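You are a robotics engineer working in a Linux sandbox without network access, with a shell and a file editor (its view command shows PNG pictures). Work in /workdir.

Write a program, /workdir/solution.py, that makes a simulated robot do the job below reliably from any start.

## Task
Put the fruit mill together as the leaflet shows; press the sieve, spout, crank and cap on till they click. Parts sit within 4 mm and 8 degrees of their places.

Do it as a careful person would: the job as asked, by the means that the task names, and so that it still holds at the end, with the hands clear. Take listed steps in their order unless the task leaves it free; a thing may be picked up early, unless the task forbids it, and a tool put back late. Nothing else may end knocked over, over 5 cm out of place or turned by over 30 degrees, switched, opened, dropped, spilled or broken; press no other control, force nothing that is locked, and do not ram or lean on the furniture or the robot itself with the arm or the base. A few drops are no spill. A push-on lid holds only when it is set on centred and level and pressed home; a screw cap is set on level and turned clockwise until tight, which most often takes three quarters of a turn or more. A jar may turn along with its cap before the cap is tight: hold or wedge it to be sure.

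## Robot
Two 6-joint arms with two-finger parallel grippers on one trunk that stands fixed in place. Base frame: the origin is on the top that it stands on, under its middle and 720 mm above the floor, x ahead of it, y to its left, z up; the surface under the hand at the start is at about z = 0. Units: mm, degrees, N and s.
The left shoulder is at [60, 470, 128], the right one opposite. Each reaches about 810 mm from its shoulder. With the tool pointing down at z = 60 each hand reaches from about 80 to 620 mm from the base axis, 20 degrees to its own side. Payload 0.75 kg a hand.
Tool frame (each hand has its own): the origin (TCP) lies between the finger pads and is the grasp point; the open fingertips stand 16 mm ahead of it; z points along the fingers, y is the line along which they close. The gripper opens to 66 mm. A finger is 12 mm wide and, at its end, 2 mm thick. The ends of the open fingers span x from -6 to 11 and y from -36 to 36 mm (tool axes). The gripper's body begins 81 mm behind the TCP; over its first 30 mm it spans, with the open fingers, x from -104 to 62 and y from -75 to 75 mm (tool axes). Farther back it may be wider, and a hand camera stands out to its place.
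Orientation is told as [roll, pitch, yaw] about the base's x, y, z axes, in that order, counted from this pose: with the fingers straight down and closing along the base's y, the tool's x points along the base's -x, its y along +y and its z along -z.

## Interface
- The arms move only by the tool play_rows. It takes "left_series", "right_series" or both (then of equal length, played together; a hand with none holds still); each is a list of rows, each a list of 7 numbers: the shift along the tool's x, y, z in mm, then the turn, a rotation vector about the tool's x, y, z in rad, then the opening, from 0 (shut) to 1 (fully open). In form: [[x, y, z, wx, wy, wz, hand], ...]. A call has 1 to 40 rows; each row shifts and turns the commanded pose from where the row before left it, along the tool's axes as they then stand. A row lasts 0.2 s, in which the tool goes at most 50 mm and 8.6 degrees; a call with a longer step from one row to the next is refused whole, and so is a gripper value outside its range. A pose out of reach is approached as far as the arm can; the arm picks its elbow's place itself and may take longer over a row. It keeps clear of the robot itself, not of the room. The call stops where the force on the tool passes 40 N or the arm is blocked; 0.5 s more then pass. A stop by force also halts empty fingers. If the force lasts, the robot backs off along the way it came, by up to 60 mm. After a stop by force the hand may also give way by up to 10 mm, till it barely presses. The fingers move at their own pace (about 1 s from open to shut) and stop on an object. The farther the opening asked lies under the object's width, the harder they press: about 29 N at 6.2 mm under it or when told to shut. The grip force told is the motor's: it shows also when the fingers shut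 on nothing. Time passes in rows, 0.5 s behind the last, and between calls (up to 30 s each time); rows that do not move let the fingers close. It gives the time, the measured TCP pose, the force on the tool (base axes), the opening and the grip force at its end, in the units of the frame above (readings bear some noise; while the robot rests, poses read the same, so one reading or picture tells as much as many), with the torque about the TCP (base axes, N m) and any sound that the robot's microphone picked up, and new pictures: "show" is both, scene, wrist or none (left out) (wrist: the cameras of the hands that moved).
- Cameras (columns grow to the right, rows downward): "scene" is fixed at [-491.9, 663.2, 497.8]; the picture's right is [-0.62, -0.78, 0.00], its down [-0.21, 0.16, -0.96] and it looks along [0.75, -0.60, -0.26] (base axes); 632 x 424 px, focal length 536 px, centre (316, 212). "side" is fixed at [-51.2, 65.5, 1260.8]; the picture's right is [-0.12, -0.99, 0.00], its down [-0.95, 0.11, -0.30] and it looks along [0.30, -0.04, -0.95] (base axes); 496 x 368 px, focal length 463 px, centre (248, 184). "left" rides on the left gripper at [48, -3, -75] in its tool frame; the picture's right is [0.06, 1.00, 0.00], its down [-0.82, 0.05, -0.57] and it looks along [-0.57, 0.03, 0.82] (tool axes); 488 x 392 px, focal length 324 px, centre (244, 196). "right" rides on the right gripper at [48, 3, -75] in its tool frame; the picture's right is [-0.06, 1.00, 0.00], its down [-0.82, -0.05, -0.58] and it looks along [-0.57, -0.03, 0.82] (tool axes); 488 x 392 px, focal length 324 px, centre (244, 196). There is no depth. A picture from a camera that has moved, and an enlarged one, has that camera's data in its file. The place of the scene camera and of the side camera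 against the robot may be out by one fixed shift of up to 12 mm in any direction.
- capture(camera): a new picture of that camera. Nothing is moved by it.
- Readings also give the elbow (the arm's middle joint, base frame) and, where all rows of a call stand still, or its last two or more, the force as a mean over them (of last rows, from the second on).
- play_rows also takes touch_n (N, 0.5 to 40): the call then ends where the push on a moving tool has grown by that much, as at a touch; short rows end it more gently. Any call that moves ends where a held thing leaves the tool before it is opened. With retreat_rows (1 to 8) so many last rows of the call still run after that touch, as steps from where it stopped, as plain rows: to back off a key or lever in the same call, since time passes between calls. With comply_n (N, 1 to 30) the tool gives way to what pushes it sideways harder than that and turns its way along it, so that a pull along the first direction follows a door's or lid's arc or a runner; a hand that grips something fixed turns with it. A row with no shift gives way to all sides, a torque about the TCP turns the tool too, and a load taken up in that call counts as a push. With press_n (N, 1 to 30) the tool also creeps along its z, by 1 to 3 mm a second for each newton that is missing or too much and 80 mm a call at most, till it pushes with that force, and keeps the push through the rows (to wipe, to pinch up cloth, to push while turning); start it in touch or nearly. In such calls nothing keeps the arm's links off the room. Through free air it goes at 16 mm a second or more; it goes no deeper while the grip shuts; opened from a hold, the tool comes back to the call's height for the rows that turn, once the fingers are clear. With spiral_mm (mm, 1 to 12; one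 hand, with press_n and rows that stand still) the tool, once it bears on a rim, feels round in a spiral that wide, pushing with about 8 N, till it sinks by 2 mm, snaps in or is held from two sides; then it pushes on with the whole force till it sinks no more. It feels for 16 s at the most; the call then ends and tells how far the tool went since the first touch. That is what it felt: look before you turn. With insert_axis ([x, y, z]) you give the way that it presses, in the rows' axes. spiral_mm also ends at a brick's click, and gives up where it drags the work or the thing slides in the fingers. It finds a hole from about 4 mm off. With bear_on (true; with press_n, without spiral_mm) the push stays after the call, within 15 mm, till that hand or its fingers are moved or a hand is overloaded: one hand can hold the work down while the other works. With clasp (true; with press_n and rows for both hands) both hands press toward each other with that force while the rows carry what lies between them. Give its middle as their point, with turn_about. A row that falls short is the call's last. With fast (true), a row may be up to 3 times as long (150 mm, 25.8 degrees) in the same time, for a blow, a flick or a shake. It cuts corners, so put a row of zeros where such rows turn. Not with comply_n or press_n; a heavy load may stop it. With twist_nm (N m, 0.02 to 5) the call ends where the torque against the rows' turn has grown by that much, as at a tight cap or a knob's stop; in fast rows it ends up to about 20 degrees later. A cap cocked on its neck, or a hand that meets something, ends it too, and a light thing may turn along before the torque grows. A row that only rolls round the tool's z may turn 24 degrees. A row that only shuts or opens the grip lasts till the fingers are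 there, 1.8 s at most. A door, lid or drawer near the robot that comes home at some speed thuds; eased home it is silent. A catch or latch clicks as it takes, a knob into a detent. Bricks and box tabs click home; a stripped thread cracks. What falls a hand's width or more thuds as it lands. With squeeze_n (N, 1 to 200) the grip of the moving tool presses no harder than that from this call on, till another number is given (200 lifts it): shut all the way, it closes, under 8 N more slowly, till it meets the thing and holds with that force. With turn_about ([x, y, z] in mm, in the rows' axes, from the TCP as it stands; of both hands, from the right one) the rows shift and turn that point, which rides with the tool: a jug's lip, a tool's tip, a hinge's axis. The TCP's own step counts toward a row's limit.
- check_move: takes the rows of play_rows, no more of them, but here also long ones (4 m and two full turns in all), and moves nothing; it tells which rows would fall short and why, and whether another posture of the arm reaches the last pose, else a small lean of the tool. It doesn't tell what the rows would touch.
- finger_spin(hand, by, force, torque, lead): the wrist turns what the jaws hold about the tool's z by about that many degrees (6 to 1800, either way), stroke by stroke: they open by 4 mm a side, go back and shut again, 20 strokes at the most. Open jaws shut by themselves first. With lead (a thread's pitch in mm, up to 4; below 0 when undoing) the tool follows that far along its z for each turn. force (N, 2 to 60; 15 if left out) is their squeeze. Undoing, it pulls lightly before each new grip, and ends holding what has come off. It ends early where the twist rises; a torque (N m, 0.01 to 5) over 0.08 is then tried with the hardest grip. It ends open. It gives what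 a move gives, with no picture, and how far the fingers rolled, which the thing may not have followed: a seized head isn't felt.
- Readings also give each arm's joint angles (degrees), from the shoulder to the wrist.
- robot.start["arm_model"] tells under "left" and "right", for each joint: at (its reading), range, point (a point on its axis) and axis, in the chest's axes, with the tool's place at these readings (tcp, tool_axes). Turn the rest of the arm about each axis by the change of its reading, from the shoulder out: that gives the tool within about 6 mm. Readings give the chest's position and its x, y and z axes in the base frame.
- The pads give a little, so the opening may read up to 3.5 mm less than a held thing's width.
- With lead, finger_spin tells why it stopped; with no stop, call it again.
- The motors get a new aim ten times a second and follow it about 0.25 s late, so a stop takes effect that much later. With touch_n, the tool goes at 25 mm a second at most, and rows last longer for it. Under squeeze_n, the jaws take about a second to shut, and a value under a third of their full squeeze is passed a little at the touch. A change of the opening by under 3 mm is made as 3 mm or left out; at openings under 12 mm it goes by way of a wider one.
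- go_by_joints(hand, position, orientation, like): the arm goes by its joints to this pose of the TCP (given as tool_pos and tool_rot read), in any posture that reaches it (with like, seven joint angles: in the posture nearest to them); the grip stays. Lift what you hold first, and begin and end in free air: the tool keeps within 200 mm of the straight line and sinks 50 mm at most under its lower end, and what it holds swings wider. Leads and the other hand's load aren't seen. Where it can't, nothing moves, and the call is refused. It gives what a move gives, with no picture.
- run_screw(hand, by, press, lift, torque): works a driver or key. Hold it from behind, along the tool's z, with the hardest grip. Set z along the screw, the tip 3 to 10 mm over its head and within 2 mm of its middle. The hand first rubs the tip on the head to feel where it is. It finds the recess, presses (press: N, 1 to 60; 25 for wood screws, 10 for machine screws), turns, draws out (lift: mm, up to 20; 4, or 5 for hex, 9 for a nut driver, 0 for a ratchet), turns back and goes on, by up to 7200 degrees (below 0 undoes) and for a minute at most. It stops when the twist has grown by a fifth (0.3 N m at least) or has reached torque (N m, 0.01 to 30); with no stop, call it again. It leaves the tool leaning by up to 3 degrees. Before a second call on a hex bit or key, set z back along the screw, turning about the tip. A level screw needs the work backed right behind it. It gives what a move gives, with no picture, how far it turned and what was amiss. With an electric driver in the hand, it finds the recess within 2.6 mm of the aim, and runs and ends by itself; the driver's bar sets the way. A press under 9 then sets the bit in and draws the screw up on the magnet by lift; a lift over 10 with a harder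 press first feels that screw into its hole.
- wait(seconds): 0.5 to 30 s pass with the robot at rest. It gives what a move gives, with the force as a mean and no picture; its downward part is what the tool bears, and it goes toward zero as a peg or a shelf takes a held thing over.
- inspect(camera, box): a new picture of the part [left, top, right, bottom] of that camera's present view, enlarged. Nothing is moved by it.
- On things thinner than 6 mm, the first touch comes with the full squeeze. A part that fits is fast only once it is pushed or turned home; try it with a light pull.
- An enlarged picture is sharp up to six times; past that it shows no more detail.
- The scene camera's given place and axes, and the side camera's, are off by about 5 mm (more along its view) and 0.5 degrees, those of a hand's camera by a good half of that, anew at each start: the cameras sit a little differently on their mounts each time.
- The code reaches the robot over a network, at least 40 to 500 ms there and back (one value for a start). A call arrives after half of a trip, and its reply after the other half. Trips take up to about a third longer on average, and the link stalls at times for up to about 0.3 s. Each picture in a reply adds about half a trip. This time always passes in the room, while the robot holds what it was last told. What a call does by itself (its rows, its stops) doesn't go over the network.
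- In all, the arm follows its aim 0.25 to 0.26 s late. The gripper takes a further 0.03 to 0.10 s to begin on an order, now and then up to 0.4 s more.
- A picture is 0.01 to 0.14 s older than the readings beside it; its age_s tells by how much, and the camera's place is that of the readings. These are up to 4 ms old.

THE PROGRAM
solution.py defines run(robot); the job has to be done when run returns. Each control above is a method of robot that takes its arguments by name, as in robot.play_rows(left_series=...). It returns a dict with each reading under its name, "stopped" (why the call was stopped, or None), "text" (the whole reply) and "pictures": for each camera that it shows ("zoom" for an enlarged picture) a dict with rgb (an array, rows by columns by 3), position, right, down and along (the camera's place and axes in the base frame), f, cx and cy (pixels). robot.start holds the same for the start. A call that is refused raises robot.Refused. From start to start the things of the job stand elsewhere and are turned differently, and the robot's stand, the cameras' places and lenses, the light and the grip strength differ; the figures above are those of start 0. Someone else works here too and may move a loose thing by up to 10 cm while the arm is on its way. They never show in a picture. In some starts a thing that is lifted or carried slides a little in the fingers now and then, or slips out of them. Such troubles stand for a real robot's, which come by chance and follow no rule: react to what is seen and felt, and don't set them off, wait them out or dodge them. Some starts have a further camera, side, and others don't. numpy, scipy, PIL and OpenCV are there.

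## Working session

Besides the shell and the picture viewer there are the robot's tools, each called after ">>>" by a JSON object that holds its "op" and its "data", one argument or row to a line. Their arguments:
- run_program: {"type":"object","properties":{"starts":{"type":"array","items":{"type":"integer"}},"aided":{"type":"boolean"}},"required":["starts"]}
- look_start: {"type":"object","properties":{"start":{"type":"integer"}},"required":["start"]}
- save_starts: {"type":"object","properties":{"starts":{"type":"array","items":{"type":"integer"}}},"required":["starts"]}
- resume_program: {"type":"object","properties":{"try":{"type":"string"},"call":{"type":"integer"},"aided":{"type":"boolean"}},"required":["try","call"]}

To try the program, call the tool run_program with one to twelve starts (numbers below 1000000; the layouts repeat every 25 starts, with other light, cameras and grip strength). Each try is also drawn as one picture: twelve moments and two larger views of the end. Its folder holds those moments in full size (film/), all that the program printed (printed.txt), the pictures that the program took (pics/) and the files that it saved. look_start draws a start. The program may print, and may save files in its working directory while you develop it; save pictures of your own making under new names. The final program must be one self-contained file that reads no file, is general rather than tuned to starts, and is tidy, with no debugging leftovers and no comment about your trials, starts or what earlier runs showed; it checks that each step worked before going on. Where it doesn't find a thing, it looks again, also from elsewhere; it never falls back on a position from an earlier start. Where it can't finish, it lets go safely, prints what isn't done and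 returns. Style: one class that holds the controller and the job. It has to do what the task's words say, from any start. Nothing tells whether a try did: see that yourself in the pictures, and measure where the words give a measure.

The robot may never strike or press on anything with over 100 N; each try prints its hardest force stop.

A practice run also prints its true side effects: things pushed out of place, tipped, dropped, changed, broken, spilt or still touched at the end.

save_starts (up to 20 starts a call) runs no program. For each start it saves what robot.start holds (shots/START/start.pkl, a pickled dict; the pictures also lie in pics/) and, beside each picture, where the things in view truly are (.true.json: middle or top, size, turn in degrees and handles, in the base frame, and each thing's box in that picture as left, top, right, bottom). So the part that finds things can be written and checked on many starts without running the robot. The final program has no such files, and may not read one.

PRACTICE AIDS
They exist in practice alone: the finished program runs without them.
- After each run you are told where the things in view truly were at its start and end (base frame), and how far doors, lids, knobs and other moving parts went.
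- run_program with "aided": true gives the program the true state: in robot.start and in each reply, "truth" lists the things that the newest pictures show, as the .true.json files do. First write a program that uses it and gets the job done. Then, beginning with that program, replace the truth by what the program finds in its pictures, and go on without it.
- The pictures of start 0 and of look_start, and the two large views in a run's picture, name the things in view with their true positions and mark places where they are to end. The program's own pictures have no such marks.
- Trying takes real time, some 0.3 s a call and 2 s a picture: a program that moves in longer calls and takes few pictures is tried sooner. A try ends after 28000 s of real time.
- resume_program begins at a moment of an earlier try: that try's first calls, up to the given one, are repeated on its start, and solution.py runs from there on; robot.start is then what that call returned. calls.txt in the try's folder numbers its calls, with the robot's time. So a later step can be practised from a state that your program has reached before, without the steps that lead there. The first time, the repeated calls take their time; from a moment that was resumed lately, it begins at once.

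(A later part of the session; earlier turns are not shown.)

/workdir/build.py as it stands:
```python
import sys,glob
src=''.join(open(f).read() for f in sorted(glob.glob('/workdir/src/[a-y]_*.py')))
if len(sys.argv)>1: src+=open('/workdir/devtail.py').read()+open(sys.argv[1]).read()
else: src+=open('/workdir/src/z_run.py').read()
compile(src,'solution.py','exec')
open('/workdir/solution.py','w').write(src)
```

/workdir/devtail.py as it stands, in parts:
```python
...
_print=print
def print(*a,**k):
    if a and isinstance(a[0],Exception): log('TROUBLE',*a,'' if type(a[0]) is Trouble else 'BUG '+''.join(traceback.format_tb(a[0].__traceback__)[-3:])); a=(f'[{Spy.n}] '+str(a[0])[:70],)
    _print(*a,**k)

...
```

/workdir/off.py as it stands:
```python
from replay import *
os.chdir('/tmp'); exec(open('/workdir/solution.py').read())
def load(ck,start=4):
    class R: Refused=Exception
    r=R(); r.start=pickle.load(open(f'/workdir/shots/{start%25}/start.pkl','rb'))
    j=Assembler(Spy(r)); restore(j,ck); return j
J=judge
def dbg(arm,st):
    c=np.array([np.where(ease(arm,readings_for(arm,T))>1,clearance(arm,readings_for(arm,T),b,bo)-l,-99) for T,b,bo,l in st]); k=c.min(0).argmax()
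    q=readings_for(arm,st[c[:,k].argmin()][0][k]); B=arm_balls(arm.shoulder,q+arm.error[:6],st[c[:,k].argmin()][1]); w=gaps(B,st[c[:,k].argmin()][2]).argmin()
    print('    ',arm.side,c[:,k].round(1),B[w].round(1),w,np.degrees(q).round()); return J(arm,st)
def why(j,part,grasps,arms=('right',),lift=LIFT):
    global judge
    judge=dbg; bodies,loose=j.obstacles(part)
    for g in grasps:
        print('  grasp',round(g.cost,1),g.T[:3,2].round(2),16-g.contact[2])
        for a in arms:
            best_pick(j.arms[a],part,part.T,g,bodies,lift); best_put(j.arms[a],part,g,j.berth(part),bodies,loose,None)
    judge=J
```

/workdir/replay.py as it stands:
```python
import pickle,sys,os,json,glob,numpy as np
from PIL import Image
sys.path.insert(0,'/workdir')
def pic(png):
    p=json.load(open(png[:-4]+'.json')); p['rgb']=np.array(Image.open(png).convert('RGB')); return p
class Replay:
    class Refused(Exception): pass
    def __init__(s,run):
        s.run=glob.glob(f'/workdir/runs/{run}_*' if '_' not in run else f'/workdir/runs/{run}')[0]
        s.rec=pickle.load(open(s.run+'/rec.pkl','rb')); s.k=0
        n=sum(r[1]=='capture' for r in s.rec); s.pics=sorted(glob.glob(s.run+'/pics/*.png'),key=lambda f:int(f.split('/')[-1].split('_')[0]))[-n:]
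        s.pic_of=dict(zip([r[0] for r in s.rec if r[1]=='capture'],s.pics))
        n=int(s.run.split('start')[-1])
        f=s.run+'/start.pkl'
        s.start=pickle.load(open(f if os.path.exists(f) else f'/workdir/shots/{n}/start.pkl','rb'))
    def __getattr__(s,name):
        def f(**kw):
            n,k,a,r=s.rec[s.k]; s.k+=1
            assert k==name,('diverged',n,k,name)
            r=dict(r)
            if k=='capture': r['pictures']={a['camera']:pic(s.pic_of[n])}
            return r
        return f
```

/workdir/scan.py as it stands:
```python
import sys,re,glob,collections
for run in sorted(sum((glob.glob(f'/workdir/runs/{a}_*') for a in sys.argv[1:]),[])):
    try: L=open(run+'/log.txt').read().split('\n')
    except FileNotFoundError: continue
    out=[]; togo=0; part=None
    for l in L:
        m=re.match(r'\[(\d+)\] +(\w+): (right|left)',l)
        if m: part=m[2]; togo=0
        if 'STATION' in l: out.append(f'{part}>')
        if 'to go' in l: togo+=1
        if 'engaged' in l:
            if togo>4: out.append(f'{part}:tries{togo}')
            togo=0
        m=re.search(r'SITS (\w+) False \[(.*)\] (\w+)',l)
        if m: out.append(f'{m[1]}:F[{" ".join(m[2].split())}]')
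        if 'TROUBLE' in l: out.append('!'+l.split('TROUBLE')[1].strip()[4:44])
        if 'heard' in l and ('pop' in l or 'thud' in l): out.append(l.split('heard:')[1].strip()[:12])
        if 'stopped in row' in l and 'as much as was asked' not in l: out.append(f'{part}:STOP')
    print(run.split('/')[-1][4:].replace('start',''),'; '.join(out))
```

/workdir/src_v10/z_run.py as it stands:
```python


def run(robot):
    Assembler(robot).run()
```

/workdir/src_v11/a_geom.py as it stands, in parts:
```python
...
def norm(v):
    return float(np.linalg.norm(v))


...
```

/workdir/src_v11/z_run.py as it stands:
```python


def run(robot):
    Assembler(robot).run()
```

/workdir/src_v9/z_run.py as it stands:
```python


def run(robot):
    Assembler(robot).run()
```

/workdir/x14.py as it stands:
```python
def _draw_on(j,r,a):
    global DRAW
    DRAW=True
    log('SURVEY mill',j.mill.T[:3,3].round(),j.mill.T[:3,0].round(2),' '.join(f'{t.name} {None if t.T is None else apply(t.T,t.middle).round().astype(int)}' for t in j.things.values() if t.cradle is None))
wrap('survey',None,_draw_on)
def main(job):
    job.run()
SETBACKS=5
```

```bash
cd /workdir && grep -v "tint\|match" runs/086_start292/log.txt | cut -c1-100 | sed -n '8,70p' | awk '{printf "%s | ", $0; if (NR%2==0) print ""}'; python3 - <<'E'
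import pickle,numpy as np
print([round(float(np.linalg.norm(r['right_ft_force']))) for n,k,kw,r in pickle.load(open('runs/086_start292/rec.pkl','rb')) if k=='play_rows'])
E
python3 build.py x14.py
```

```text
[115]   grip 47.0 -> 46.9 0.0 | [118]   approach 1.5/-0.3 | 
[121]   approach 0.8/-0.4 0.5/0.5 | [122]   grip 0 -> 27.5 32.7 | 
[125] PUT auger final | [127]   to go 141.4 | 
[131]   approach 2.1/3.0 1.8/-3.7 1.2/-1.4 1.0/-0.1 | [132]   to go 126.6 | 
[136]   approach 1.2/-0.6 1.3/-0.1 0.7/-0.5 0.7/0.5 | [138]   to go 110.3 | 
[138] engaged 118.7 at [110.3   0.    0. ] rot [-0.1 -0.2  0.2] aim [-1.1  3.2  2.6] F [ 4. -6. -2.] | [139]   approach 7.6/12.0 | 
[141]   to go 86.0 | [145]   approach 0.9/0.6 0.9/-0.1 1.5/-0.3 0.9/-0.2 | 
[147]   to go 63.4 | [147] engaged 69.5 at [63.4  0.   0. ] rot [-0.1 -0.4 -0.1] aim [-3.3  2.2  5.4] F [ 5. -2. -2.] gap | 
[149]   approach 1.4/0.5 0.7/0.1 | [151]   to go 36.1 | 
[151] engaged 43.0 at [36.1  0.  -0. ] rot [-0.  -0.1  0.1] aim [-1.6  2.9  4.1] F [ 5. -4. -1.] gap | [152] REPLY stopped in row 10 (right hand): the force on the tool changed by as much as was asked; t | 
[152] seated at [12.6 -0.3 -7.7] rot [-0.2 -1.7  0.4] aim [0. 0. 0.] F [ 1. -0.  2.] gap 26.2 | [153]   grip 36.0 -> 36.0 0.0 | 
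[155]   grip 66.0 -> 66.0 0.1 | [156] SITS auger False [9.9 4.8 0.7] False | 
[156] auger: right cost 3.0 g0.0 w29 d8.0 pick z[ 0.   0.5 -0.9] x[-0.  -0.9 -0.5] put z[ 0.   0.5 - | [157]   grip 47.0 -> 46.9 0.0 | 
[157] RESTATE [-0.1 -0.7 -0.3  0.4  0.  -0.9] True | [158]   restated [ 0.  -0.7 -0.3  0.  -0.  -0. ] | 
[161]   approach 0.8/-0.3 | [163]   approach 0.6/-0.2 | 
[164]   grip 0 -> 27.9 33.2 | [166]   to go 4.6 | 
[167] seated at [ 5.8 -1.1 -7.2] rot [ 0.2 -1.3  0.8] aim [-12.    2.9  13.2] F [ 20. -10.  -5.] gap | [168]   grip 36.0 -> 35.7 0.1 | 
[170]   grip 66.0 -> 66.0 0.0 | [171] SITS auger False [6.7 5.6 1.1] False | 
[171] auger: right cost 3.1 g0.0 w29 d8.0 pick z[ 0.   0.5 -0.9] x[-0.  -0.9 -0.5] put z[ 0.   0.5 - | [172]   grip 47.0 -> 46.9 0.1 | 
[175]   approach 0.6/1.0 | [178]   approach 0.8/0.4 0.3/0.1 | 
[179]   grip 0 -> 28.2 32.7 | [181]   to go 3.4 | 
[182] seated at [ 4.6 -0.4 -7.1] rot [ 0.1 -0.9  0.8] aim [-11.9   2.8   9.9] F [17. -9. -4.] gap 28 | [183]   grip 36.0 -> 35.7 0.0 | 
[185]   grip 66.0 -> 66.0 0.0 | [186] SITS auger False [5.8 6.  1.5] False | 
[186] auger: right cost 3.1 g0.0 w29 d8.0 pick z[ 0.   0.5 -0.9] x[-0.  -0.9 -0.5] put z[ 0.   0.5 - | [187]   grip 47.0 -> 46.9 0.0 | 
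[191]   approach 1.7/-1.4 1.1/0.7 | [197]   approach 1.0/-0.6 1.7/0.6 1.1/0.9 1.2/-1.0 0.3/-0.6 | 
[198]   grip 0 -> 28.6 33.0 | [200]   to go 2.7 | 
[202] seated at [ 2.3 -0.4 -6.2] rot [ 0.1 -1.1  0.5] aim [-9.2  2.5  9.2] F [15. -9. -3.] gap 28.6 | [203]   grip 36.0 -> 35.4 0.0 | 
[205]   grip 66.0 -> 65.6 0.0 | [206] SITS auger True [-0.7  2.7  2.2] False | 
[206] checkpoint auger | [3, 4, 4, 11, 3, 6, 5, 5, 4, 4, 4, 3, 6, 7, 2, 9, 6, 6, 5, 6, 4, 7, 4, 7, 21, 35, 6, 6, 4, 7, 6, 6, 6, 6, 3, 2, 6, 5, 4, 8, 4, 4, 3, 23, 10, 5, 5, 4, 7, 3, 2, 4, 4, 19, 9, 5, 4, 4, 6, 3, 4, 3, 2, 4, 4, 4, 7, 9, 17, 10, 5, 4, 5, 4]
```

>>> {"op": "run_program", "data": {
  "starts": [299,300,301,302,303,304]
}}

```text
start 299: the program ran to its end; ended at 951 s after 420 calls; force stops 0; side effects: none; picture: runs/087_start299/film.png
truly, at the start (base frame, mm): pulp bowl middle [404.0, -281.0, 24.0], turned 39.0 degrees; peel cup middle [75.0, -322.0, 26.0], turned 120.0 degrees; auger middle [171.0, 27.0, 40.0], turned -84.0 degrees; mill seal middle [322.0, 134.0, 40.0], turned -1.0 degrees; brass collar middle [319.0, 77.0, 40.0], turned -113.0 degrees; hopper middle [316.0, -436.0, 45.0], turned -136.0 degrees; pusher middle [187.0, -171.0, 49.0], turned -169.0 degrees; cone sieve middle [239.0, 92.0, 40.0], turned 100.0 degrees; peel spout middle [259.0, -7.0, 40.0], turned 100.0 degrees; crank middle [385.0, 15.0, 41.0], turned 12.0 degrees; crank cap middle [395.0, 103.0, 40.0], turned 105.0 degrees; drying rack middle [296.0, 52.0, 17.0], turned -78.0 degrees; spindle middle [285.0, 257.0, 65.0], turned -90.0 degrees; wing nut middle [365.0, 254.0, 19.0], turned -90.0 degrees; wing nut middle [200.0, 254.0, 19.0], turned -90.0 degrees; leaflet middle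 [584.0, -160.0, 133.0], turned -90.0 degrees
truly, at the end (base frame, mm): pulp bowl middle [304.0, -215.0, 32.0], turned 126.0 degrees; peel cup middle [305.0, -292.0, 34.0], turned 18.0 degrees; auger middle [305.0, -156.0, 104.0], turned -180.0 degrees; mill seal middle [305.0, -167.0, 104.0], turned 180.0 degrees; brass collar middle [305.0, -94.0, 104.0], turned -180.0 degrees; hopper middle [304.0, -137.0, 168.0], turned 79.0 degrees; pusher middle [304.0, -138.0, 186.0], turned -43.0 degrees; cone sieve middle [305.0, -214.0, 105.0], turned 179.0 degrees; peel spout middle [305.0, -264.0, 105.0], turned 175.0 degrees; crank middle [304.0, -56.0, 72.0], turned -8.0 degrees; crank cap middle [305.0, -63.0, 104.0], turned -179.0 degrees; hopper holder middle [306.0, -467.0, 11.0], turned -101.0 degrees; spindle middle [285.0, 257.0, 65.0], turned -90.0 degrees; drain disc middle [280.0, 372.0, 13.0], turned -90.0 degrees; press handle middle [365.0, 362.0, 17.0], turned -90.0 degrees; parts board middle [318.0, 322.0, 20.0], turned -90.0 degrees
The mill is put together.
calls 420 real 597

start 300: the program ran to its end; ended at 1023 s after 419 calls; force stops 0; side effects: none; picture: runs/087_start300/film.png
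truly, at the start (base frame, mm): pulp bowl middle [463.0, -277.0, 24.0], turned 107.0 degrees; peel cup middle [222.0, -488.0, 26.0], turned -63.0 degrees; auger middle [173.0, -11.0, 40.0], turned -88.0 degrees; mill seal middle [332.0, 85.0, 40.0], turned -5.0 degrees; brass collar middle [324.0, 29.0, 40.0], turned -117.0 degrees; hopper middle [584.0, -547.0, 37.0], turned -8.0 degrees; pusher middle [186.0, -245.0, 49.0], turned 77.0 degrees; cone sieve middle [246.0, 49.0, 40.0], turned 96.0 degrees; peel spout middle [259.0, -51.0, 40.0], turned 96.0 degrees; crank middle [386.0, -38.0, 41.0], turned 8.0 degrees; crank cap middle [402.0, 49.0, 40.0], turned 101.0 degrees; washer middle [245.0, 332.0, 19.0], turned -90.0 degrees; drain disc middle [330.0, 322.0, 13.0], turned -90.0 degrees; spindle middle [335.0, 207.0, 65.0], turned -90.0 degrees; press basket middle [295.0, 687.0, 38.0], turned -90.0 degrees; press handle middle [415.0, 312.0, 17.0], turned -90.0 degrees
truly, at the end (base frame, mm): pulp bowl middle [353.0, -266.0, 32.0], turned -158.0 degrees; peel cup middle [354.0, -342.0, 34.0], turned 79.0 degrees; auger middle [355.0, -206.0, 104.0], turned -180.0 degrees; mill seal middle [355.0, -217.0, 104.0], turned 0.0 degrees; brass collar middle [355.0, -144.0, 104.0], turned 180.0 degrees; hopper middle [355.0, -187.0, 168.0], turned -131.0 degrees; pusher middle [354.0, -188.0, 186.0], turned -143.0 degrees; cone sieve middle [355.0, -264.0, 105.0], turned 4.0 degrees; peel spout middle [355.0, -314.0, 105.0], turned 2.0 degrees; crank middle [353.0, -106.0, 72.0], turned -3.0 degrees; crank cap middle [355.0, -113.0, 104.0], turned -173.0 degrees; washer middle [245.0, 332.0, 19.0], turned -90.0 degrees; hopper holder middle [425.0, -505.0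, 11.0], turned -90.0 degrees; drain disc middle [330.0, 322.0, 13.0], turned -90.0 degrees; press basket middle [295.0, 687.0, 38.0], turned -90.0 degrees; spindle middle [335.0, 207.0, 65.0], turned -90.0 degrees
The mill is put together.
calls 419 real 635

start 301: the program ran to its end; ended at 1078 s after 471 calls; force stops 0; side effects: none; picture: runs/087_start301/film.png
truly, at the start (base frame, mm): pulp bowl middle [266.0, -413.0, 24.0], turned 37.0 degrees; peel cup middle [225.0, -215.0, 26.0], turned 86.0 degrees; auger middle [168.0, 90.0, 40.0], turned -99.0 degrees; mill seal middle [343.0, 154.0, 40.0], turned -16.0 degrees; brass collar middle [324.0, 100.0, 40.0], turned -128.0 degrees; hopper middle [431.0, -201.0, 37.0], turned 151.0 degrees; pusher middle [176.0, -283.0, 49.0], turned -174.0 degrees; cone sieve middle [251.0, 135.0, 40.0], turned 85.0 degrees; peel spout middle [245.0, 35.0, 40.0], turned 84.0 degrees; crank middle [372.0, 22.0, 41.0], turned -4.0 degrees; crank cap middle [405.0, 104.0, 40.0], turned 90.0 degrees; drying rack middle [296.0, 81.0, 17.0], turned -94.0 degrees; spindle middle [335.0, 257.0, 65.0], turned -90.0 degrees; wing nut middle [250.0, 254.0, 19.0], turned -90.0 degrees; hopper holder middle [425.0, -455.0, 11.0], turned -90.0 degrees; wing nut middle [415.0, 254.0, 19.0], turned -90.0 degrees
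truly, at the end (base frame, mm): pulp bowl middle [356.0, -215.0, 32.0], turned 70.0 degrees; peel cup middle [356.0, -292.0, 34.0], turned 136.0 degrees; auger middle [355.0, -156.0, 104.0], turned 180.0 degrees; mill seal middle [355.0, -167.0, 104.0], turned 180.0 degrees; brass collar middle [355.0, -94.0, 104.0], turned -180.0 degrees; hopper middle [355.0, -135.0, 168.0], turned 123.0 degrees; pusher middle [355.0, -134.0, 186.0], turned -170.0 degrees; cone sieve middle [355.0, -214.0, 105.0], turned 12.0 degrees; peel spout middle [355.0, -264.0, 105.0], turned 177.0 degrees; crank middle [354.0, -56.0, 72.0], turned -5.0 degrees; crank cap middle [355.0, -63.0, 104.0], turned -177.0 degrees; washer middle [245.0, 382.0, 19.0], turned -90.0 degrees; spindle middle [335.0, 257.0, 65.0], turned -90.0 degrees; drain disc middle [330.0, 372.0, 13.0], turned -90.0 degrees; hopper holder middle [425.0, -455.0, 11.0], turned -90.0 degrees; press handle middle [415.0, 362.0, 17.0], turned -90.0 degrees
The mill is put together.
calls 471 real 657

start 302: the program ran to its end; ended at 930 s after 413 calls; force stops 0; side effects: none; picture: runs/087_start302/film.png
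truly, at the start (base frame, mm): pulp bowl middle [240.0, -186.0, 24.0], turned 175.0 degrees; peel cup middle [260.0, -396.0, 26.0], turned -135.0 degrees; auger middle [145.0, -4.0, 40.0], turned -85.0 degrees; mill seal middle [298.0, 101.0, 40.0], turned -2.0 degrees; brass collar middle [294.0, 44.0, 40.0], turned -113.0 degrees; hopper middle [524.0, -531.0, 37.0], turned 33.0 degrees; pusher middle [181.0, -358.0, 49.0], turned -162.0 degrees; cone sieve middle [214.0, 61.0, 40.0], turned 99.0 degrees; peel spout middle [233.0, -39.0, 40.0], turned 99.0 degrees; crank middle [359.0, -19.0, 41.0], turned 11.0 degrees; crank cap middle [371.0, 69.0, 40.0], turned 104.0 degrees; washer middle [245.0, 332.0, 19.0], turned -90.0 degrees; drain disc middle [330.0, 322.0, 13.0], turned -90.0 degrees; hopper holder middle [425.0, -505.0, 11.0], turned -90.0 degrees; spindle middle [335.0, 207.0, 65.0], turned -90.0 degrees; press handle middle [415.0, 312.0, 17.0], turned -90.0 degrees
truly, at the end (base frame, mm): pulp bowl middle [353.0, -266.0, 32.0], turned -115.0 degrees; peel cup middle [354.0, -342.0, 34.0], turned 15.0 degrees; auger middle [355.0, -205.0, 104.0], turned -180.0 degrees; mill seal middle [355.0, -216.0, 104.0], turned 1.0 degrees; brass collar middle [355.0, -143.0, 104.0], turned -180.0 degrees; hopper middle [354.0, -187.0, 168.0], turned 175.0 degrees; pusher middle [354.0, -187.0, 186.0], turned 68.0 degrees; cone sieve middle [355.0, -264.0, 105.0], turned 0.0 degrees; peel spout middle [355.0, -314.0, 105.0], turned 22.0 degrees; crank middle [356.0, -106.0, 72.0], turned -178.0 degrees; crank cap middle [355.0, -113.0, 104.0], turned 0.0 degrees; washer middle [245.0, 332.0, 19.0], turned -90.0 degrees; hopper holder middle [423.0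, -505.0, 11.0], turned -90.0 degrees; drain disc middle [330.0, 322.0, 13.0], turned -90.0 degrees; spindle middle [335.0, 207.0, 65.0], turned -90.0 degrees; press basket middle [295.0, 687.0, 38.0], turned -90.0 degrees
The mill is put together.
calls 413 real 576

start 303: the program ran to its end; ended at 1188 s after 459 calls; force stops 0; side effects: none; picture: runs/087_start303/film.png
truly, at the start (base frame, mm): pulp bowl middle [134.0, -261.0, 24.0], turned -14.0 degrees; peel cup middle [249.0, -198.0, 26.0], turned 95.0 degrees; auger middle [217.0, 22.0, 40.0], turned -94.0 degrees; mill seal middle [385.0, 101.0, 40.0], turned -11.0 degrees; brass collar middle [371.0, 46.0, 40.0], turned -122.0 degrees; hopper middle [414.0, -481.0, 45.0], turned -53.0 degrees; pusher middle [457.0, -374.0, 49.0], turned 165.0 degrees; cone sieve middle [295.0, 74.0, 40.0], turned 90.0 degrees; peel spout middle [298.0, -27.0, 40.0], turned 90.0 degrees; crank middle [426.0, -27.0, 41.0], turned 2.0 degrees; crank cap middle [451.0, 58.0, 40.0], turned 95.0 degrees; washer middle [245.0, 332.0, 19.0], turned -90.0 degrees; drain disc middle [330.0, 322.0, 13.0], turned -90.0 degrees; spindle middle [335.0, 207.0, 65.0], turned -90.0 degrees; press basket middle [295.0, 687.0, 38.0], turned -90.0 degrees; press handle middle [415.0, 312.0, 17.0], turned -90.0 degrees
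truly, at the end (base frame, mm): pulp bowl middle [354.0, -267.0, 32.0], turned 177.0 degrees; peel cup middle [356.0, -342.0, 34.0], turned 134.0 degrees; auger middle [355.0, -206.0, 104.0], turned -180.0 degrees; mill seal middle [355.0, -217.0, 104.0], turned -179.0 degrees; brass collar middle [355.0, -143.0, 104.0], turned -180.0 degrees; hopper middle [356.0, -186.0, 168.0], turned -131.0 degrees; pusher middle [356.0, -186.0, 186.0], turned 95.0 degrees; cone sieve middle [355.0, -264.0, 105.0], turned 178.0 degrees; peel spout middle [355.0, -314.0, 105.0], turned 2.0 degrees; crank middle [355.0, -106.0, 72.0], turned -9.0 degrees; crank cap middle [355.0, -113.0, 104.0], turned -180.0 degrees; washer middle [245.0, 332.0, 19.0], turned -90.0 degrees; hopper holder middle [416.0, -501.0, 11.0], turned -114.0 degrees; drain disc middle [330.0, 322.0, 13.0], turned -90.0 degrees; spindle middle [335.0, 207.0, 65.0], turned -90.0 degrees; press handle middle [415.0, 312.0, 17.0], turned -90.0 degrees
The mill is put together.
calls 459 real 660

start 304: the program ran to its end; ended at 941 s after 426 calls; force stops 0; side effects: none; picture: runs/087_start304/film.png
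truly, at the start (base frame, mm): pulp bowl middle [256.0, -447.0, 24.0], turned 40.0 degrees; peel cup middle [472.0, -373.0, 26.0], turned -40.0 degrees; auger middle [228.0, 12.0, 40.0], turned -100.0 degrees; mill seal middle [404.0, 73.0, 40.0], turned -17.0 degrees; brass collar middle [385.0, 19.0, 40.0], turned -129.0 degrees; hopper middle [206.0, -304.0, 37.0], turned -111.0 degrees; pusher middle [490.0, -277.0, 49.0], turned 127.0 degrees; cone sieve middle [312.0, 56.0, 40.0], turned 84.0 degrees; peel spout middle [304.0, -45.0, 40.0], turned 84.0 degrees; crank middle [431.0, -58.0, 41.0], turned -4.0 degrees; crank cap middle [465.0, 23.0, 40.0], turned 89.0 degrees; leaflet middle [634.0, 502.0, 133.0], turned -90.0 degrees; press handle middle [415.0, 312.0, 17.0], turned -90.0 degrees; drain disc middle [330.0, 322.0, 13.0], turned -90.0 degrees; washer middle [245.0, 332.0, 19.0], turned -90.0 degrees; cross beam middle [490.0, 272.0, 31.0], turned -90.0 degrees
truly, at the end (base frame, mm): pulp bowl middle [354.0, -267.0, 32.0], turned -169.0 degrees; peel cup middle [354.0, -343.0, 34.0], turned 140.0 degrees; auger middle [355.0, -206.0, 104.0], turned -180.0 degrees; mill seal middle [355.0, -217.0, 104.0], turned 10.0 degrees; brass collar middle [355.0, -144.0, 104.0], turned -180.0 degrees; hopper middle [355.0, -187.0, 168.0], turned 108.0 degrees; pusher middle [356.0, -188.0, 186.0], turned 47.0 degrees; cone sieve middle [355.0, -264.0, 105.0], turned 2.0 degrees; peel spout middle [355.0, -314.0, 105.0], turned 1.0 degrees; crank middle [355.0, -106.0, 72.0], turned -162.0 degrees; crank cap middle [355.0, -113.0, 104.0], turned -1.0 degrees; washer middle [245.0, 332.0, 19.0], turned -90.0 degrees; drain disc middle [330.0, 322.0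, 13.0], turned -90.0 degrees; hopper holder middle [425.0, -505.0, 11.0], turned -90.0 degrees; spindle middle [335.0, 207.0, 65.0], turned -90.0 degrees; press handle middle [415.0, 312.0, 17.0], turned -90.0 degrees
The mill is put together.
calls 426 real 583
```

```bash
cd /workdir && python3 scan.py 087 | cut -c1-200; python3 - <<'E'
import pickle
L=pickle.load(open('layouts.pkl','rb')); print(L[3].get('hopper holder'))
E
python3 - <<'E'
exec(open('/workdir/off.py').read())
for ck in ('survey','pusher'):
    j=load(f'/workdir/runs/087_start303/ck_{ck}.pkl',303); T=j.things['holder'].T; _print(ck,T[:3,3].round(),np.degrees(np.arctan2(T[1,0],T[0,0])).round())
E
```

```text
299 
300 
301 hopper>; seal:F[19.2 8.3 4.]
302 
303 collar:F[6. 0.9 2.3]
304 
{'name': 'hopper holder', 'centre': [416.0, -501.0, 11.0], 'size': [90.0, 160.0, 22.0], 'yaw': -114.0, 'tilt': 0, 'foot_top_z': [0.0, 22.0]}
survey [ 403. -510.    3.] -115.0
pusher [ 403. -510.    3.] -115.0
```

>>> {"op": "run_program", "data": {
  "starts": [305,306,307,308,309,311]
}}

```text
start 305: the program ran to its end; ended at 1078 s after 463 calls; force stops 0; side effects: none; picture: runs/088_start305/film.png
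truly, at the start (base frame, mm): pulp bowl middle [233.0, -454.0, 24.0], turned 82.0 degrees; peel cup middle [217.0, -299.0, 26.0], turned -94.0 degrees; auger middle [211.0, -65.0, 40.0], turned -81.0 degrees; mill seal middle [357.0, 50.0, 40.0], turned 2.0 degrees; brass collar middle [357.0, -7.0, 40.0], turned -110.0 degrees; hopper middle [440.0, -417.0, 37.0], turned 164.0 degrees; pusher middle [117.0, -349.0, 49.0], turned 148.0 degrees; cone sieve middle [276.0, 4.0, 40.0], turned 103.0 degrees; peel spout middle [301.0, -94.0, 40.0], turned 103.0 degrees; crank middle [426.0, -66.0, 41.0], turned 14.0 degrees; crank cap middle [432.0, 22.0, 40.0], turned 108.0 degrees; press basket middle [295.0, 637.0, 38.0], turned -90.0 degrees; washer middle [245.0, 282.0, 19.0], turned -90.0 degrees; drain disc middle [330.0, 272.0, 13.0], turned -90.0 degrees; press handle middle [415.0, 262.0, 17.0], turned -90.0 degrees; spindle middle [335.0, 157.0, 65.0], turned -90.0 degrees
truly, at the end (base frame, mm): pulp bowl middle [355.0, -314.0, 32.0], turned -171.0 degrees; peel cup middle [356.0, -391.0, 34.0], turned -45.0 degrees; auger middle [355.0, -255.0, 104.0], turned -180.0 degrees; mill seal middle [355.0, -267.0, 104.0], turned 180.0 degrees; brass collar middle [355.0, -194.0, 104.0], turned -180.0 degrees; hopper middle [354.0, -235.0, 168.0], turned 91.0 degrees; pusher middle [354.0, -234.0, 186.0], turned 38.0 degrees; cone sieve middle [355.0, -314.0, 105.0], turned 1.0 degrees; peel spout middle [355.0, -364.0, 105.0], turned 176.0 degrees; crank middle [354.0, -156.0, 72.0], turned -5.0 degrees; crank cap middle [355.0, -163.0, 104.0], turned -1.0 degrees; hopper holder middle [425.0, -555.0, 11.0], turned -90.0 degrees; washer middle [245.0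, 282.0, 19.0], turned -90.0 degrees; drain disc middle [330.0, 272.0, 13.0], turned -90.0 degrees; press handle middle [415.0, 262.0, 17.0], turned -90.0 degrees; spindle middle [335.0, 157.0, 65.0], turned -90.0 degrees
The mill is put together.
calls 463 real 488

start 306: the program ran to its end; ended at 1221 s after 461 calls; force stops 0; side effects: none; picture: runs/088_start306/film.png
truly, at the start (base frame, mm): pulp bowl middle [406.0, -321.0, 24.0], turned 169.0 degrees; peel cup middle [59.0, -235.0, 26.0], turned -69.0 degrees; auger middle [168.0, 68.0, 40.0], turned -90.0 degrees; mill seal middle [330.0, 159.0, 40.0], turned -7.0 degrees; brass collar middle [320.0, 102.0, 40.0], turned -119.0 degrees; hopper middle [167.0, -273.0, 37.0], turned 12.0 degrees; pusher middle [218.0, -395.0, 49.0], turned -164.0 degrees; cone sieve middle [243.0, 126.0, 40.0], turned 94.0 degrees; peel spout middle [252.0, 25.0, 40.0], turned 94.0 degrees; crank middle [380.0, 34.0, 41.0], turned 6.0 degrees; crank cap middle [399.0, 120.0, 40.0], turned 99.0 degrees; drying rack middle [295.0, 80.0, 17.0], turned -84.0 degrees; spindle middle [285.0, 257.0, 65.0], turned -90.0 degrees; leaflet middle [576.0, -153.0, 133.0], turned -91.0 degrees; hopper holder middle [375.0, -455.0, 11.0], turned -90.0 degrees; wing nut middle [365.0, 254.0, 19.0], turned -90.0 degrees
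truly, at the end (base frame, mm): pulp bowl middle [306.0, -216.0, 32.0], turned -116.0 degrees; peel cup middle [307.0, -292.0, 34.0], turned -118.0 degrees; auger middle [305.0, -156.0, 104.0], turned -180.0 degrees; mill seal middle [305.0, -166.0, 104.0], turned -180.0 degrees; brass collar middle [305.0, -94.0, 104.0], turned -180.0 degrees; hopper middle [306.0, -135.0, 168.0], turned -21.0 degrees; pusher middle [306.0, -135.0, 186.0], turned 97.0 degrees; cone sieve middle [305.0, -214.0, 105.0], turned 2.0 degrees; peel spout middle [305.0, -264.0, 105.0], turned 174.0 degrees; crank middle [305.0, -56.0, 72.0], turned -110.0 degrees; crank cap middle [305.0, -63.0, 104.0], turned -180.0 degrees; spindle middle [285.0, 257.0, 65.0], turned -90.0 degrees; drain disc middle [280.0, 372.0, 13.0], turned -90.0 degrees; hopper holder middle [375.0, -455.0, 11.0], turned -90.0 degrees; press handle middle [365.0, 362.0, 17.0], turned -90.0 degrees; washer middle [195.0, 382.0, 19.0], turned -90.0 degrees
The mill is put together.
calls 461 real 528

start 307: the program ran to its end; ended at 982 s after 430 calls; force stops 0; side effects: none; picture: runs/088_start307/film.png
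truly, at the start (base frame, mm): pulp bowl middle [220.0, -389.0, 24.0], turned 98.0 degrees; peel cup middle [7.0, -245.0, 26.0], turned -74.0 degrees; auger middle [102.0, 62.0, 40.0], turned -89.0 degrees; mill seal middle [262.0, 156.0, 40.0], turned -6.0 degrees; brass collar middle [253.0, 100.0, 40.0], turned -117.0 degrees; hopper middle [387.0, -207.0, 37.0], turned -109.0 degrees; pusher middle [192.0, -218.0, 49.0], turned -18.0 degrees; cone sieve middle [175.0, 122.0, 40.0], turned 95.0 degrees; peel spout middle [187.0, 21.0, 40.0], turned 95.0 degrees; crank middle [314.0, 32.0, 41.0], turned 7.0 degrees; crank cap middle [332.0, 119.0, 40.0], turned 100.0 degrees; leaflet middle [584.0, 552.0, 133.0], turned -90.0 degrees; press handle middle [365.0, 362.0, 17.0], turned -90.0 degrees; cross beam middle [440.0, 322.0, 31.0], turned -90.0 degrees; spindle middle [285.0, 257.0, 65.0], turned -90.0 degrees; parts board middle [318.0, 322.0, 20.0], turned -90.0 degrees
truly, at the end (base frame, mm): pulp bowl middle [304.0, -218.0, 32.0], turned -159.0 degrees; peel cup middle [305.0, -294.0, 34.0], turned -174.0 degrees; auger middle [305.0, -156.0, 104.0], turned -180.0 degrees; mill seal middle [305.0, -167.0, 104.0], turned 1.0 degrees; brass collar middle [305.0, -94.0, 104.0], turned -180.0 degrees; hopper middle [306.0, -137.0, 168.0], turned 124.0 degrees; pusher middle [306.0, -137.0, 186.0], turned 21.0 degrees; cone sieve middle [305.0, -214.0, 105.0], turned 0.0 degrees; peel spout middle [305.0, -264.0, 105.0], turned 167.0 degrees; crank middle [304.0, -56.0, 72.0], turned -2.0 degrees; crank cap middle [305.0, -63.0, 104.0], turned -179.0 degrees; spindle middle [285.0, 257.0, 65.0], turned -90.0 degrees; hopper holder middle [375.0,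 -455.0, 11.0], turned -90.0 degrees; press handle middle [365.0, 362.0, 17.0], turned -90.0 degrees; parts board middle [318.0, 322.0, 20.0], turned -90.0 degrees; washer middle [195.0, 317.0, 19.0], turned -90.0 degrees
[45] the hopper is not where it was seen
The mill is put together.
calls 430 real 446

start 308: the program ran to its end; ended at 994 s after 455 calls; force stops 0; side effects: none; picture: runs/088_start308/film.png
truly, at the start (base frame, mm): pulp bowl middle [161.0, -105.0, 24.0], turned 173.0 degrees; peel cup middle [365.0, -363.0, 26.0], turned -72.0 degrees; auger middle [116.0, 66.0, 40.0], turned -93.0 degrees; mill seal middle [282.0, 148.0, 40.0], turned -10.0 degrees; brass collar middle [269.0, 93.0, 40.0], turned -121.0 degrees; hopper middle [403.0, -251.0, 31.0], turned 80.0 degrees; pusher middle [186.0, -303.0, 49.0], turned 49.0 degrees; cone sieve middle [193.0, 120.0, 40.0], turned 91.0 degrees; peel spout middle [198.0, 19.0, 40.0], turned 91.0 degrees; crank middle [325.0, 21.0, 41.0], turned 3.0 degrees; crank cap middle [349.0, 107.0, 40.0], turned 97.0 degrees; spindle middle [285.0, 257.0, 65.0], turned -90.0 degrees; drying rack middle [243.0, 71.0, 17.0], turned -87.0 degrees; leaflet middle [557.0, -168.0, 133.0], turned -91.0 degrees; wing nut middle [200.0, 254.0, 19.0], turned -90.0 degrees; wing nut middle [365.0, 254.0, 19.0], turned -90.0 degrees
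truly, at the end (base frame, mm): pulp bowl middle [306.0, -214.0, 32.0], turned -177.0 degrees; peel cup middle [306.0, -293.0, 34.0], turned -62.0 degrees; auger middle [305.0, -156.0, 104.0], turned 180.0 degrees; mill seal middle [305.0, -166.0, 104.0], turned 0.0 degrees; brass collar middle [305.0, -94.0, 104.0], turned 180.0 degrees; hopper middle [306.0, -136.0, 168.0], turned -138.0 degrees; pusher middle [307.0, -136.0, 186.0], turned 129.0 degrees; cone sieve middle [305.0, -214.0, 105.0], turned 0.0 degrees; peel spout middle [305.0, -264.0, 105.0], turned 1.0 degrees; crank middle [304.0, -56.0, 72.0], turned -3.0 degrees; crank cap middle [305.0, -63.0, 104.0], turned -179.0 degrees; spindle middle [285.0, 257.0, 65.0], turned -90.0 degrees; drain disc middle [280.0, 372.0, 13.0], turned -90.0 degrees; hopper holder middle [375.0, -455.0, 11.0], turned -90.0 degrees; press handle middle [365.0, 362.0, 17.0], turned -90.0 degrees; washer middle [195.0, 382.0, 19.0], turned -90.0 degrees
The mill is put together.
calls 455 real 461

start 309: the program ran to its end; ended at 1044 s after 468 calls; force stops 0; side effects: none; picture: runs/088_start309/film.png
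truly, at the start (base frame, mm): pulp bowl middle [234.0, -467.0, 24.0], turned 5.0 degrees; peel cup middle [230.0, -308.0, 26.0], turned -66.0 degrees; auger middle [209.0, 21.0, 40.0], turned -90.0 degrees; mill seal middle [371.0, 111.0, 40.0], turned -7.0 degrees; brass collar middle [362.0, 55.0, 40.0], turned -119.0 degrees; hopper middle [475.0, -291.0, 31.0], turned -50.0 degrees; pusher middle [451.0, -434.0, 49.0], turned 101.0 degrees; cone sieve middle [284.0, 78.0, 40.0], turned 94.0 degrees; peel spout middle [294.0, -22.0, 40.0], turned 94.0 degrees; crank middle [421.0, -14.0, 41.0], turned 6.0 degrees; crank cap middle [440.0, 72.0, 40.0], turned 99.0 degrees; leaflet middle [634.0, 502.0, 133.0], turned -90.0 degrees; press handle middle [415.0, 312.0, 17.0], turned -90.0 degrees; drain disc middle [330.0, 322.0, 13.0], turned -90.0 degrees; spindle middle [335.0, 207.0, 65.0], turned -90.0 degrees; washer middle [245.0, 332.0, 19.0], turned -90.0 degrees
truly, at the end (base frame, mm): pulp bowl middle [354.0, -267.0, 32.0], turned -143.0 degrees; peel cup middle [354.0, -343.0, 34.0], turned -116.0 degrees; auger middle [355.0, -205.0, 104.0], turned 180.0 degrees; mill seal middle [355.0, -217.0, 104.0], turned -2.0 degrees; brass collar middle [355.0, -143.0, 104.0], turned 180.0 degrees; hopper middle [355.0, -187.0, 168.0], turned -18.0 degrees; pusher middle [355.0, -188.0, 186.0], turned 0.0 degrees; cone sieve middle [355.0, -264.0, 105.0], turned 1.0 degrees; peel spout middle [355.0, -314.0, 105.0], turned 4.0 degrees; crank middle [354.0, -105.0, 72.0], turned -3.0 degrees; crank cap middle [355.0, -113.0, 104.0], turned -180.0 degrees; washer middle [245.0, 332.0, 19.0], turned -90.0 degrees; hopper holder middle [425.0, -505.0, 11.0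], turned -90.0 degrees; drain disc middle [330.0, 322.0, 13.0], turned -90.0 degrees; spindle middle [335.0, 207.0, 65.0], turned -90.0 degrees; press handle middle [415.0, 312.0, 17.0], turned -90.0 degrees
The mill is put together.
calls 468 real 479

start 311: the program ran to its end; ended at 961 s after 417 calls; force stops 0; side effects: none; picture: runs/088_start311/film.png
truly, at the start (base frame, mm): pulp bowl middle [404.0, -349.0, 24.0], turned -93.0 degrees; peel cup middle [404.0, -210.0, 26.0], turned 50.0 degrees; auger middle [167.0, 87.0, 40.0], turned -97.0 degrees; mill seal middle [339.0, 157.0, 40.0], turned -14.0 degrees; brass collar middle [322.0, 102.0, 40.0], turned -126.0 degrees; hopper middle [211.0, -405.0, 37.0], turned -123.0 degrees; pusher middle [169.0, -240.0, 49.0], turned 148.0 degrees; cone sieve middle [248.0, 135.0, 40.0], turned 87.0 degrees; peel spout middle [245.0, 34.0, 40.0], turned 87.0 degrees; crank middle [373.0, 27.0, 41.0], turned -1.0 degrees; crank cap middle [402.0, 110.0, 40.0], turned 92.0 degrees; hopper holder middle [375.0, -455.0, 11.0], turned -90.0 degrees; drying rack middle [294.0, 83.0, 17.0], turned -91.0 degrees; spindle middle [285.0, 257.0, 65.0], turned -90.0 degrees; wing nut middle [365.0, 254.0, 19.0], turned -90.0 degrees; wing nut middle [200.0, 254.0, 19.0], turned -90.0 degrees
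truly, at the end (base frame, mm): pulp bowl middle [305.0, -216.0, 32.0], turned -26.0 degrees; peel cup middle [305.0, -292.0, 34.0], turned -109.0 degrees; auger middle [305.0, -156.0, 104.0], turned 180.0 degrees; mill seal middle [305.0, -167.0, 104.0], turned -90.0 degrees; brass collar middle [305.0, -94.0, 104.0], turned -180.0 degrees; hopper middle [306.0, -136.0, 168.0], turned 164.0 degrees; pusher middle [307.0, -135.0, 186.0], turned -111.0 degrees; cone sieve middle [305.0, -214.0, 105.0], turned 2.0 degrees; peel spout middle [305.0, -264.0, 105.0], turned 21.0 degrees; crank middle [303.0, -56.0, 72.0], turned -2.0 degrees; crank cap middle [305.0, -63.0, 104.0], turned -179.0 degrees; spindle middle [285.0, 257.0, 65.0], turned -90.0 degrees; drain disc middle [280.0, 372.0, 13.0], turned -90.0 degrees; hopper holder middle [375.0, -455.0, 11.0], turned -90.0 degrees; press handle middle [365.0, 362.0, 17.0], turned -90.0 degrees; washer middle [195.0, 382.0, 19.0], turned -90.0 degrees
The mill is put together.
calls 417 real 431
```

```bash
cd /workdir && python3 scan.py 088 | cut -c1-200; cp -r src src_v12; python3 build.py && cp solution.py final_089.py && awk 'length>120' solution.py | wc -l; grep -c "^class " solution.py; grep -n "open(\|pickle\|import \|truth" solution.py; python3 -m pyflakes solution.py 2>&1 | head; python3 - <<'E'
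import ast,re,collections
s=open('/workdir/solution.py').read(); t=ast.parse(s); w=collections.Counter(re.findall(r'\w+',s))
print([n.name for n in ast.walk(t) if isinstance(n,ast.FunctionDef) and w[n.name]<2])
print([x.id for n in t.body if isinstance(n,ast.Assign) for x in ast.walk(n.targets[0]) if isinstance(x,ast.Name) and w[x.id]<2])
E
tail -8 solution.py; head -14 solution.py
```

```text
305 hopper>; collar>
306 cup>; pusher:F[2.1 3.4 0.6]
307 hopper>; !hopper is not where it was seen
308 bowl:F[2.7 4.6 5.1]
309 seal:F[3.2 1. 0.8]
311 
0
1
8:import itertools
9:import re
10:from types import SimpleNamespace as Bag
12:import cv2
13:import numpy as np
14:from scipy.spatial import ConvexHull
15:from scipy.spatial.transform import Rotation
python3.13: No module named pyflakes
['__init__']
[]
            else:
                self.assemble()
                break
        self.finish()


def run(robot):
    Assembler(robot).run()
"""Puts the fruit mill together with a two-armed robot.

The hand cameras find each thing by laying the edges of its model on the pictures. Views of the mill, which is fixed,
also measure the errors of the arms' readings. Each part is then fetched, lined up with its seat by sight, put on and,
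where it has to click, pressed till the click is heard. Every step is checked, and the next one is chosen from what was
seen, so a part that has been moved or has slipped is looked for and taken again.
"""
import itertools
import re
from types import SimpleNamespace as Bag

import cv2
import numpy as np
from scipy.spatial import ConvexHull
```

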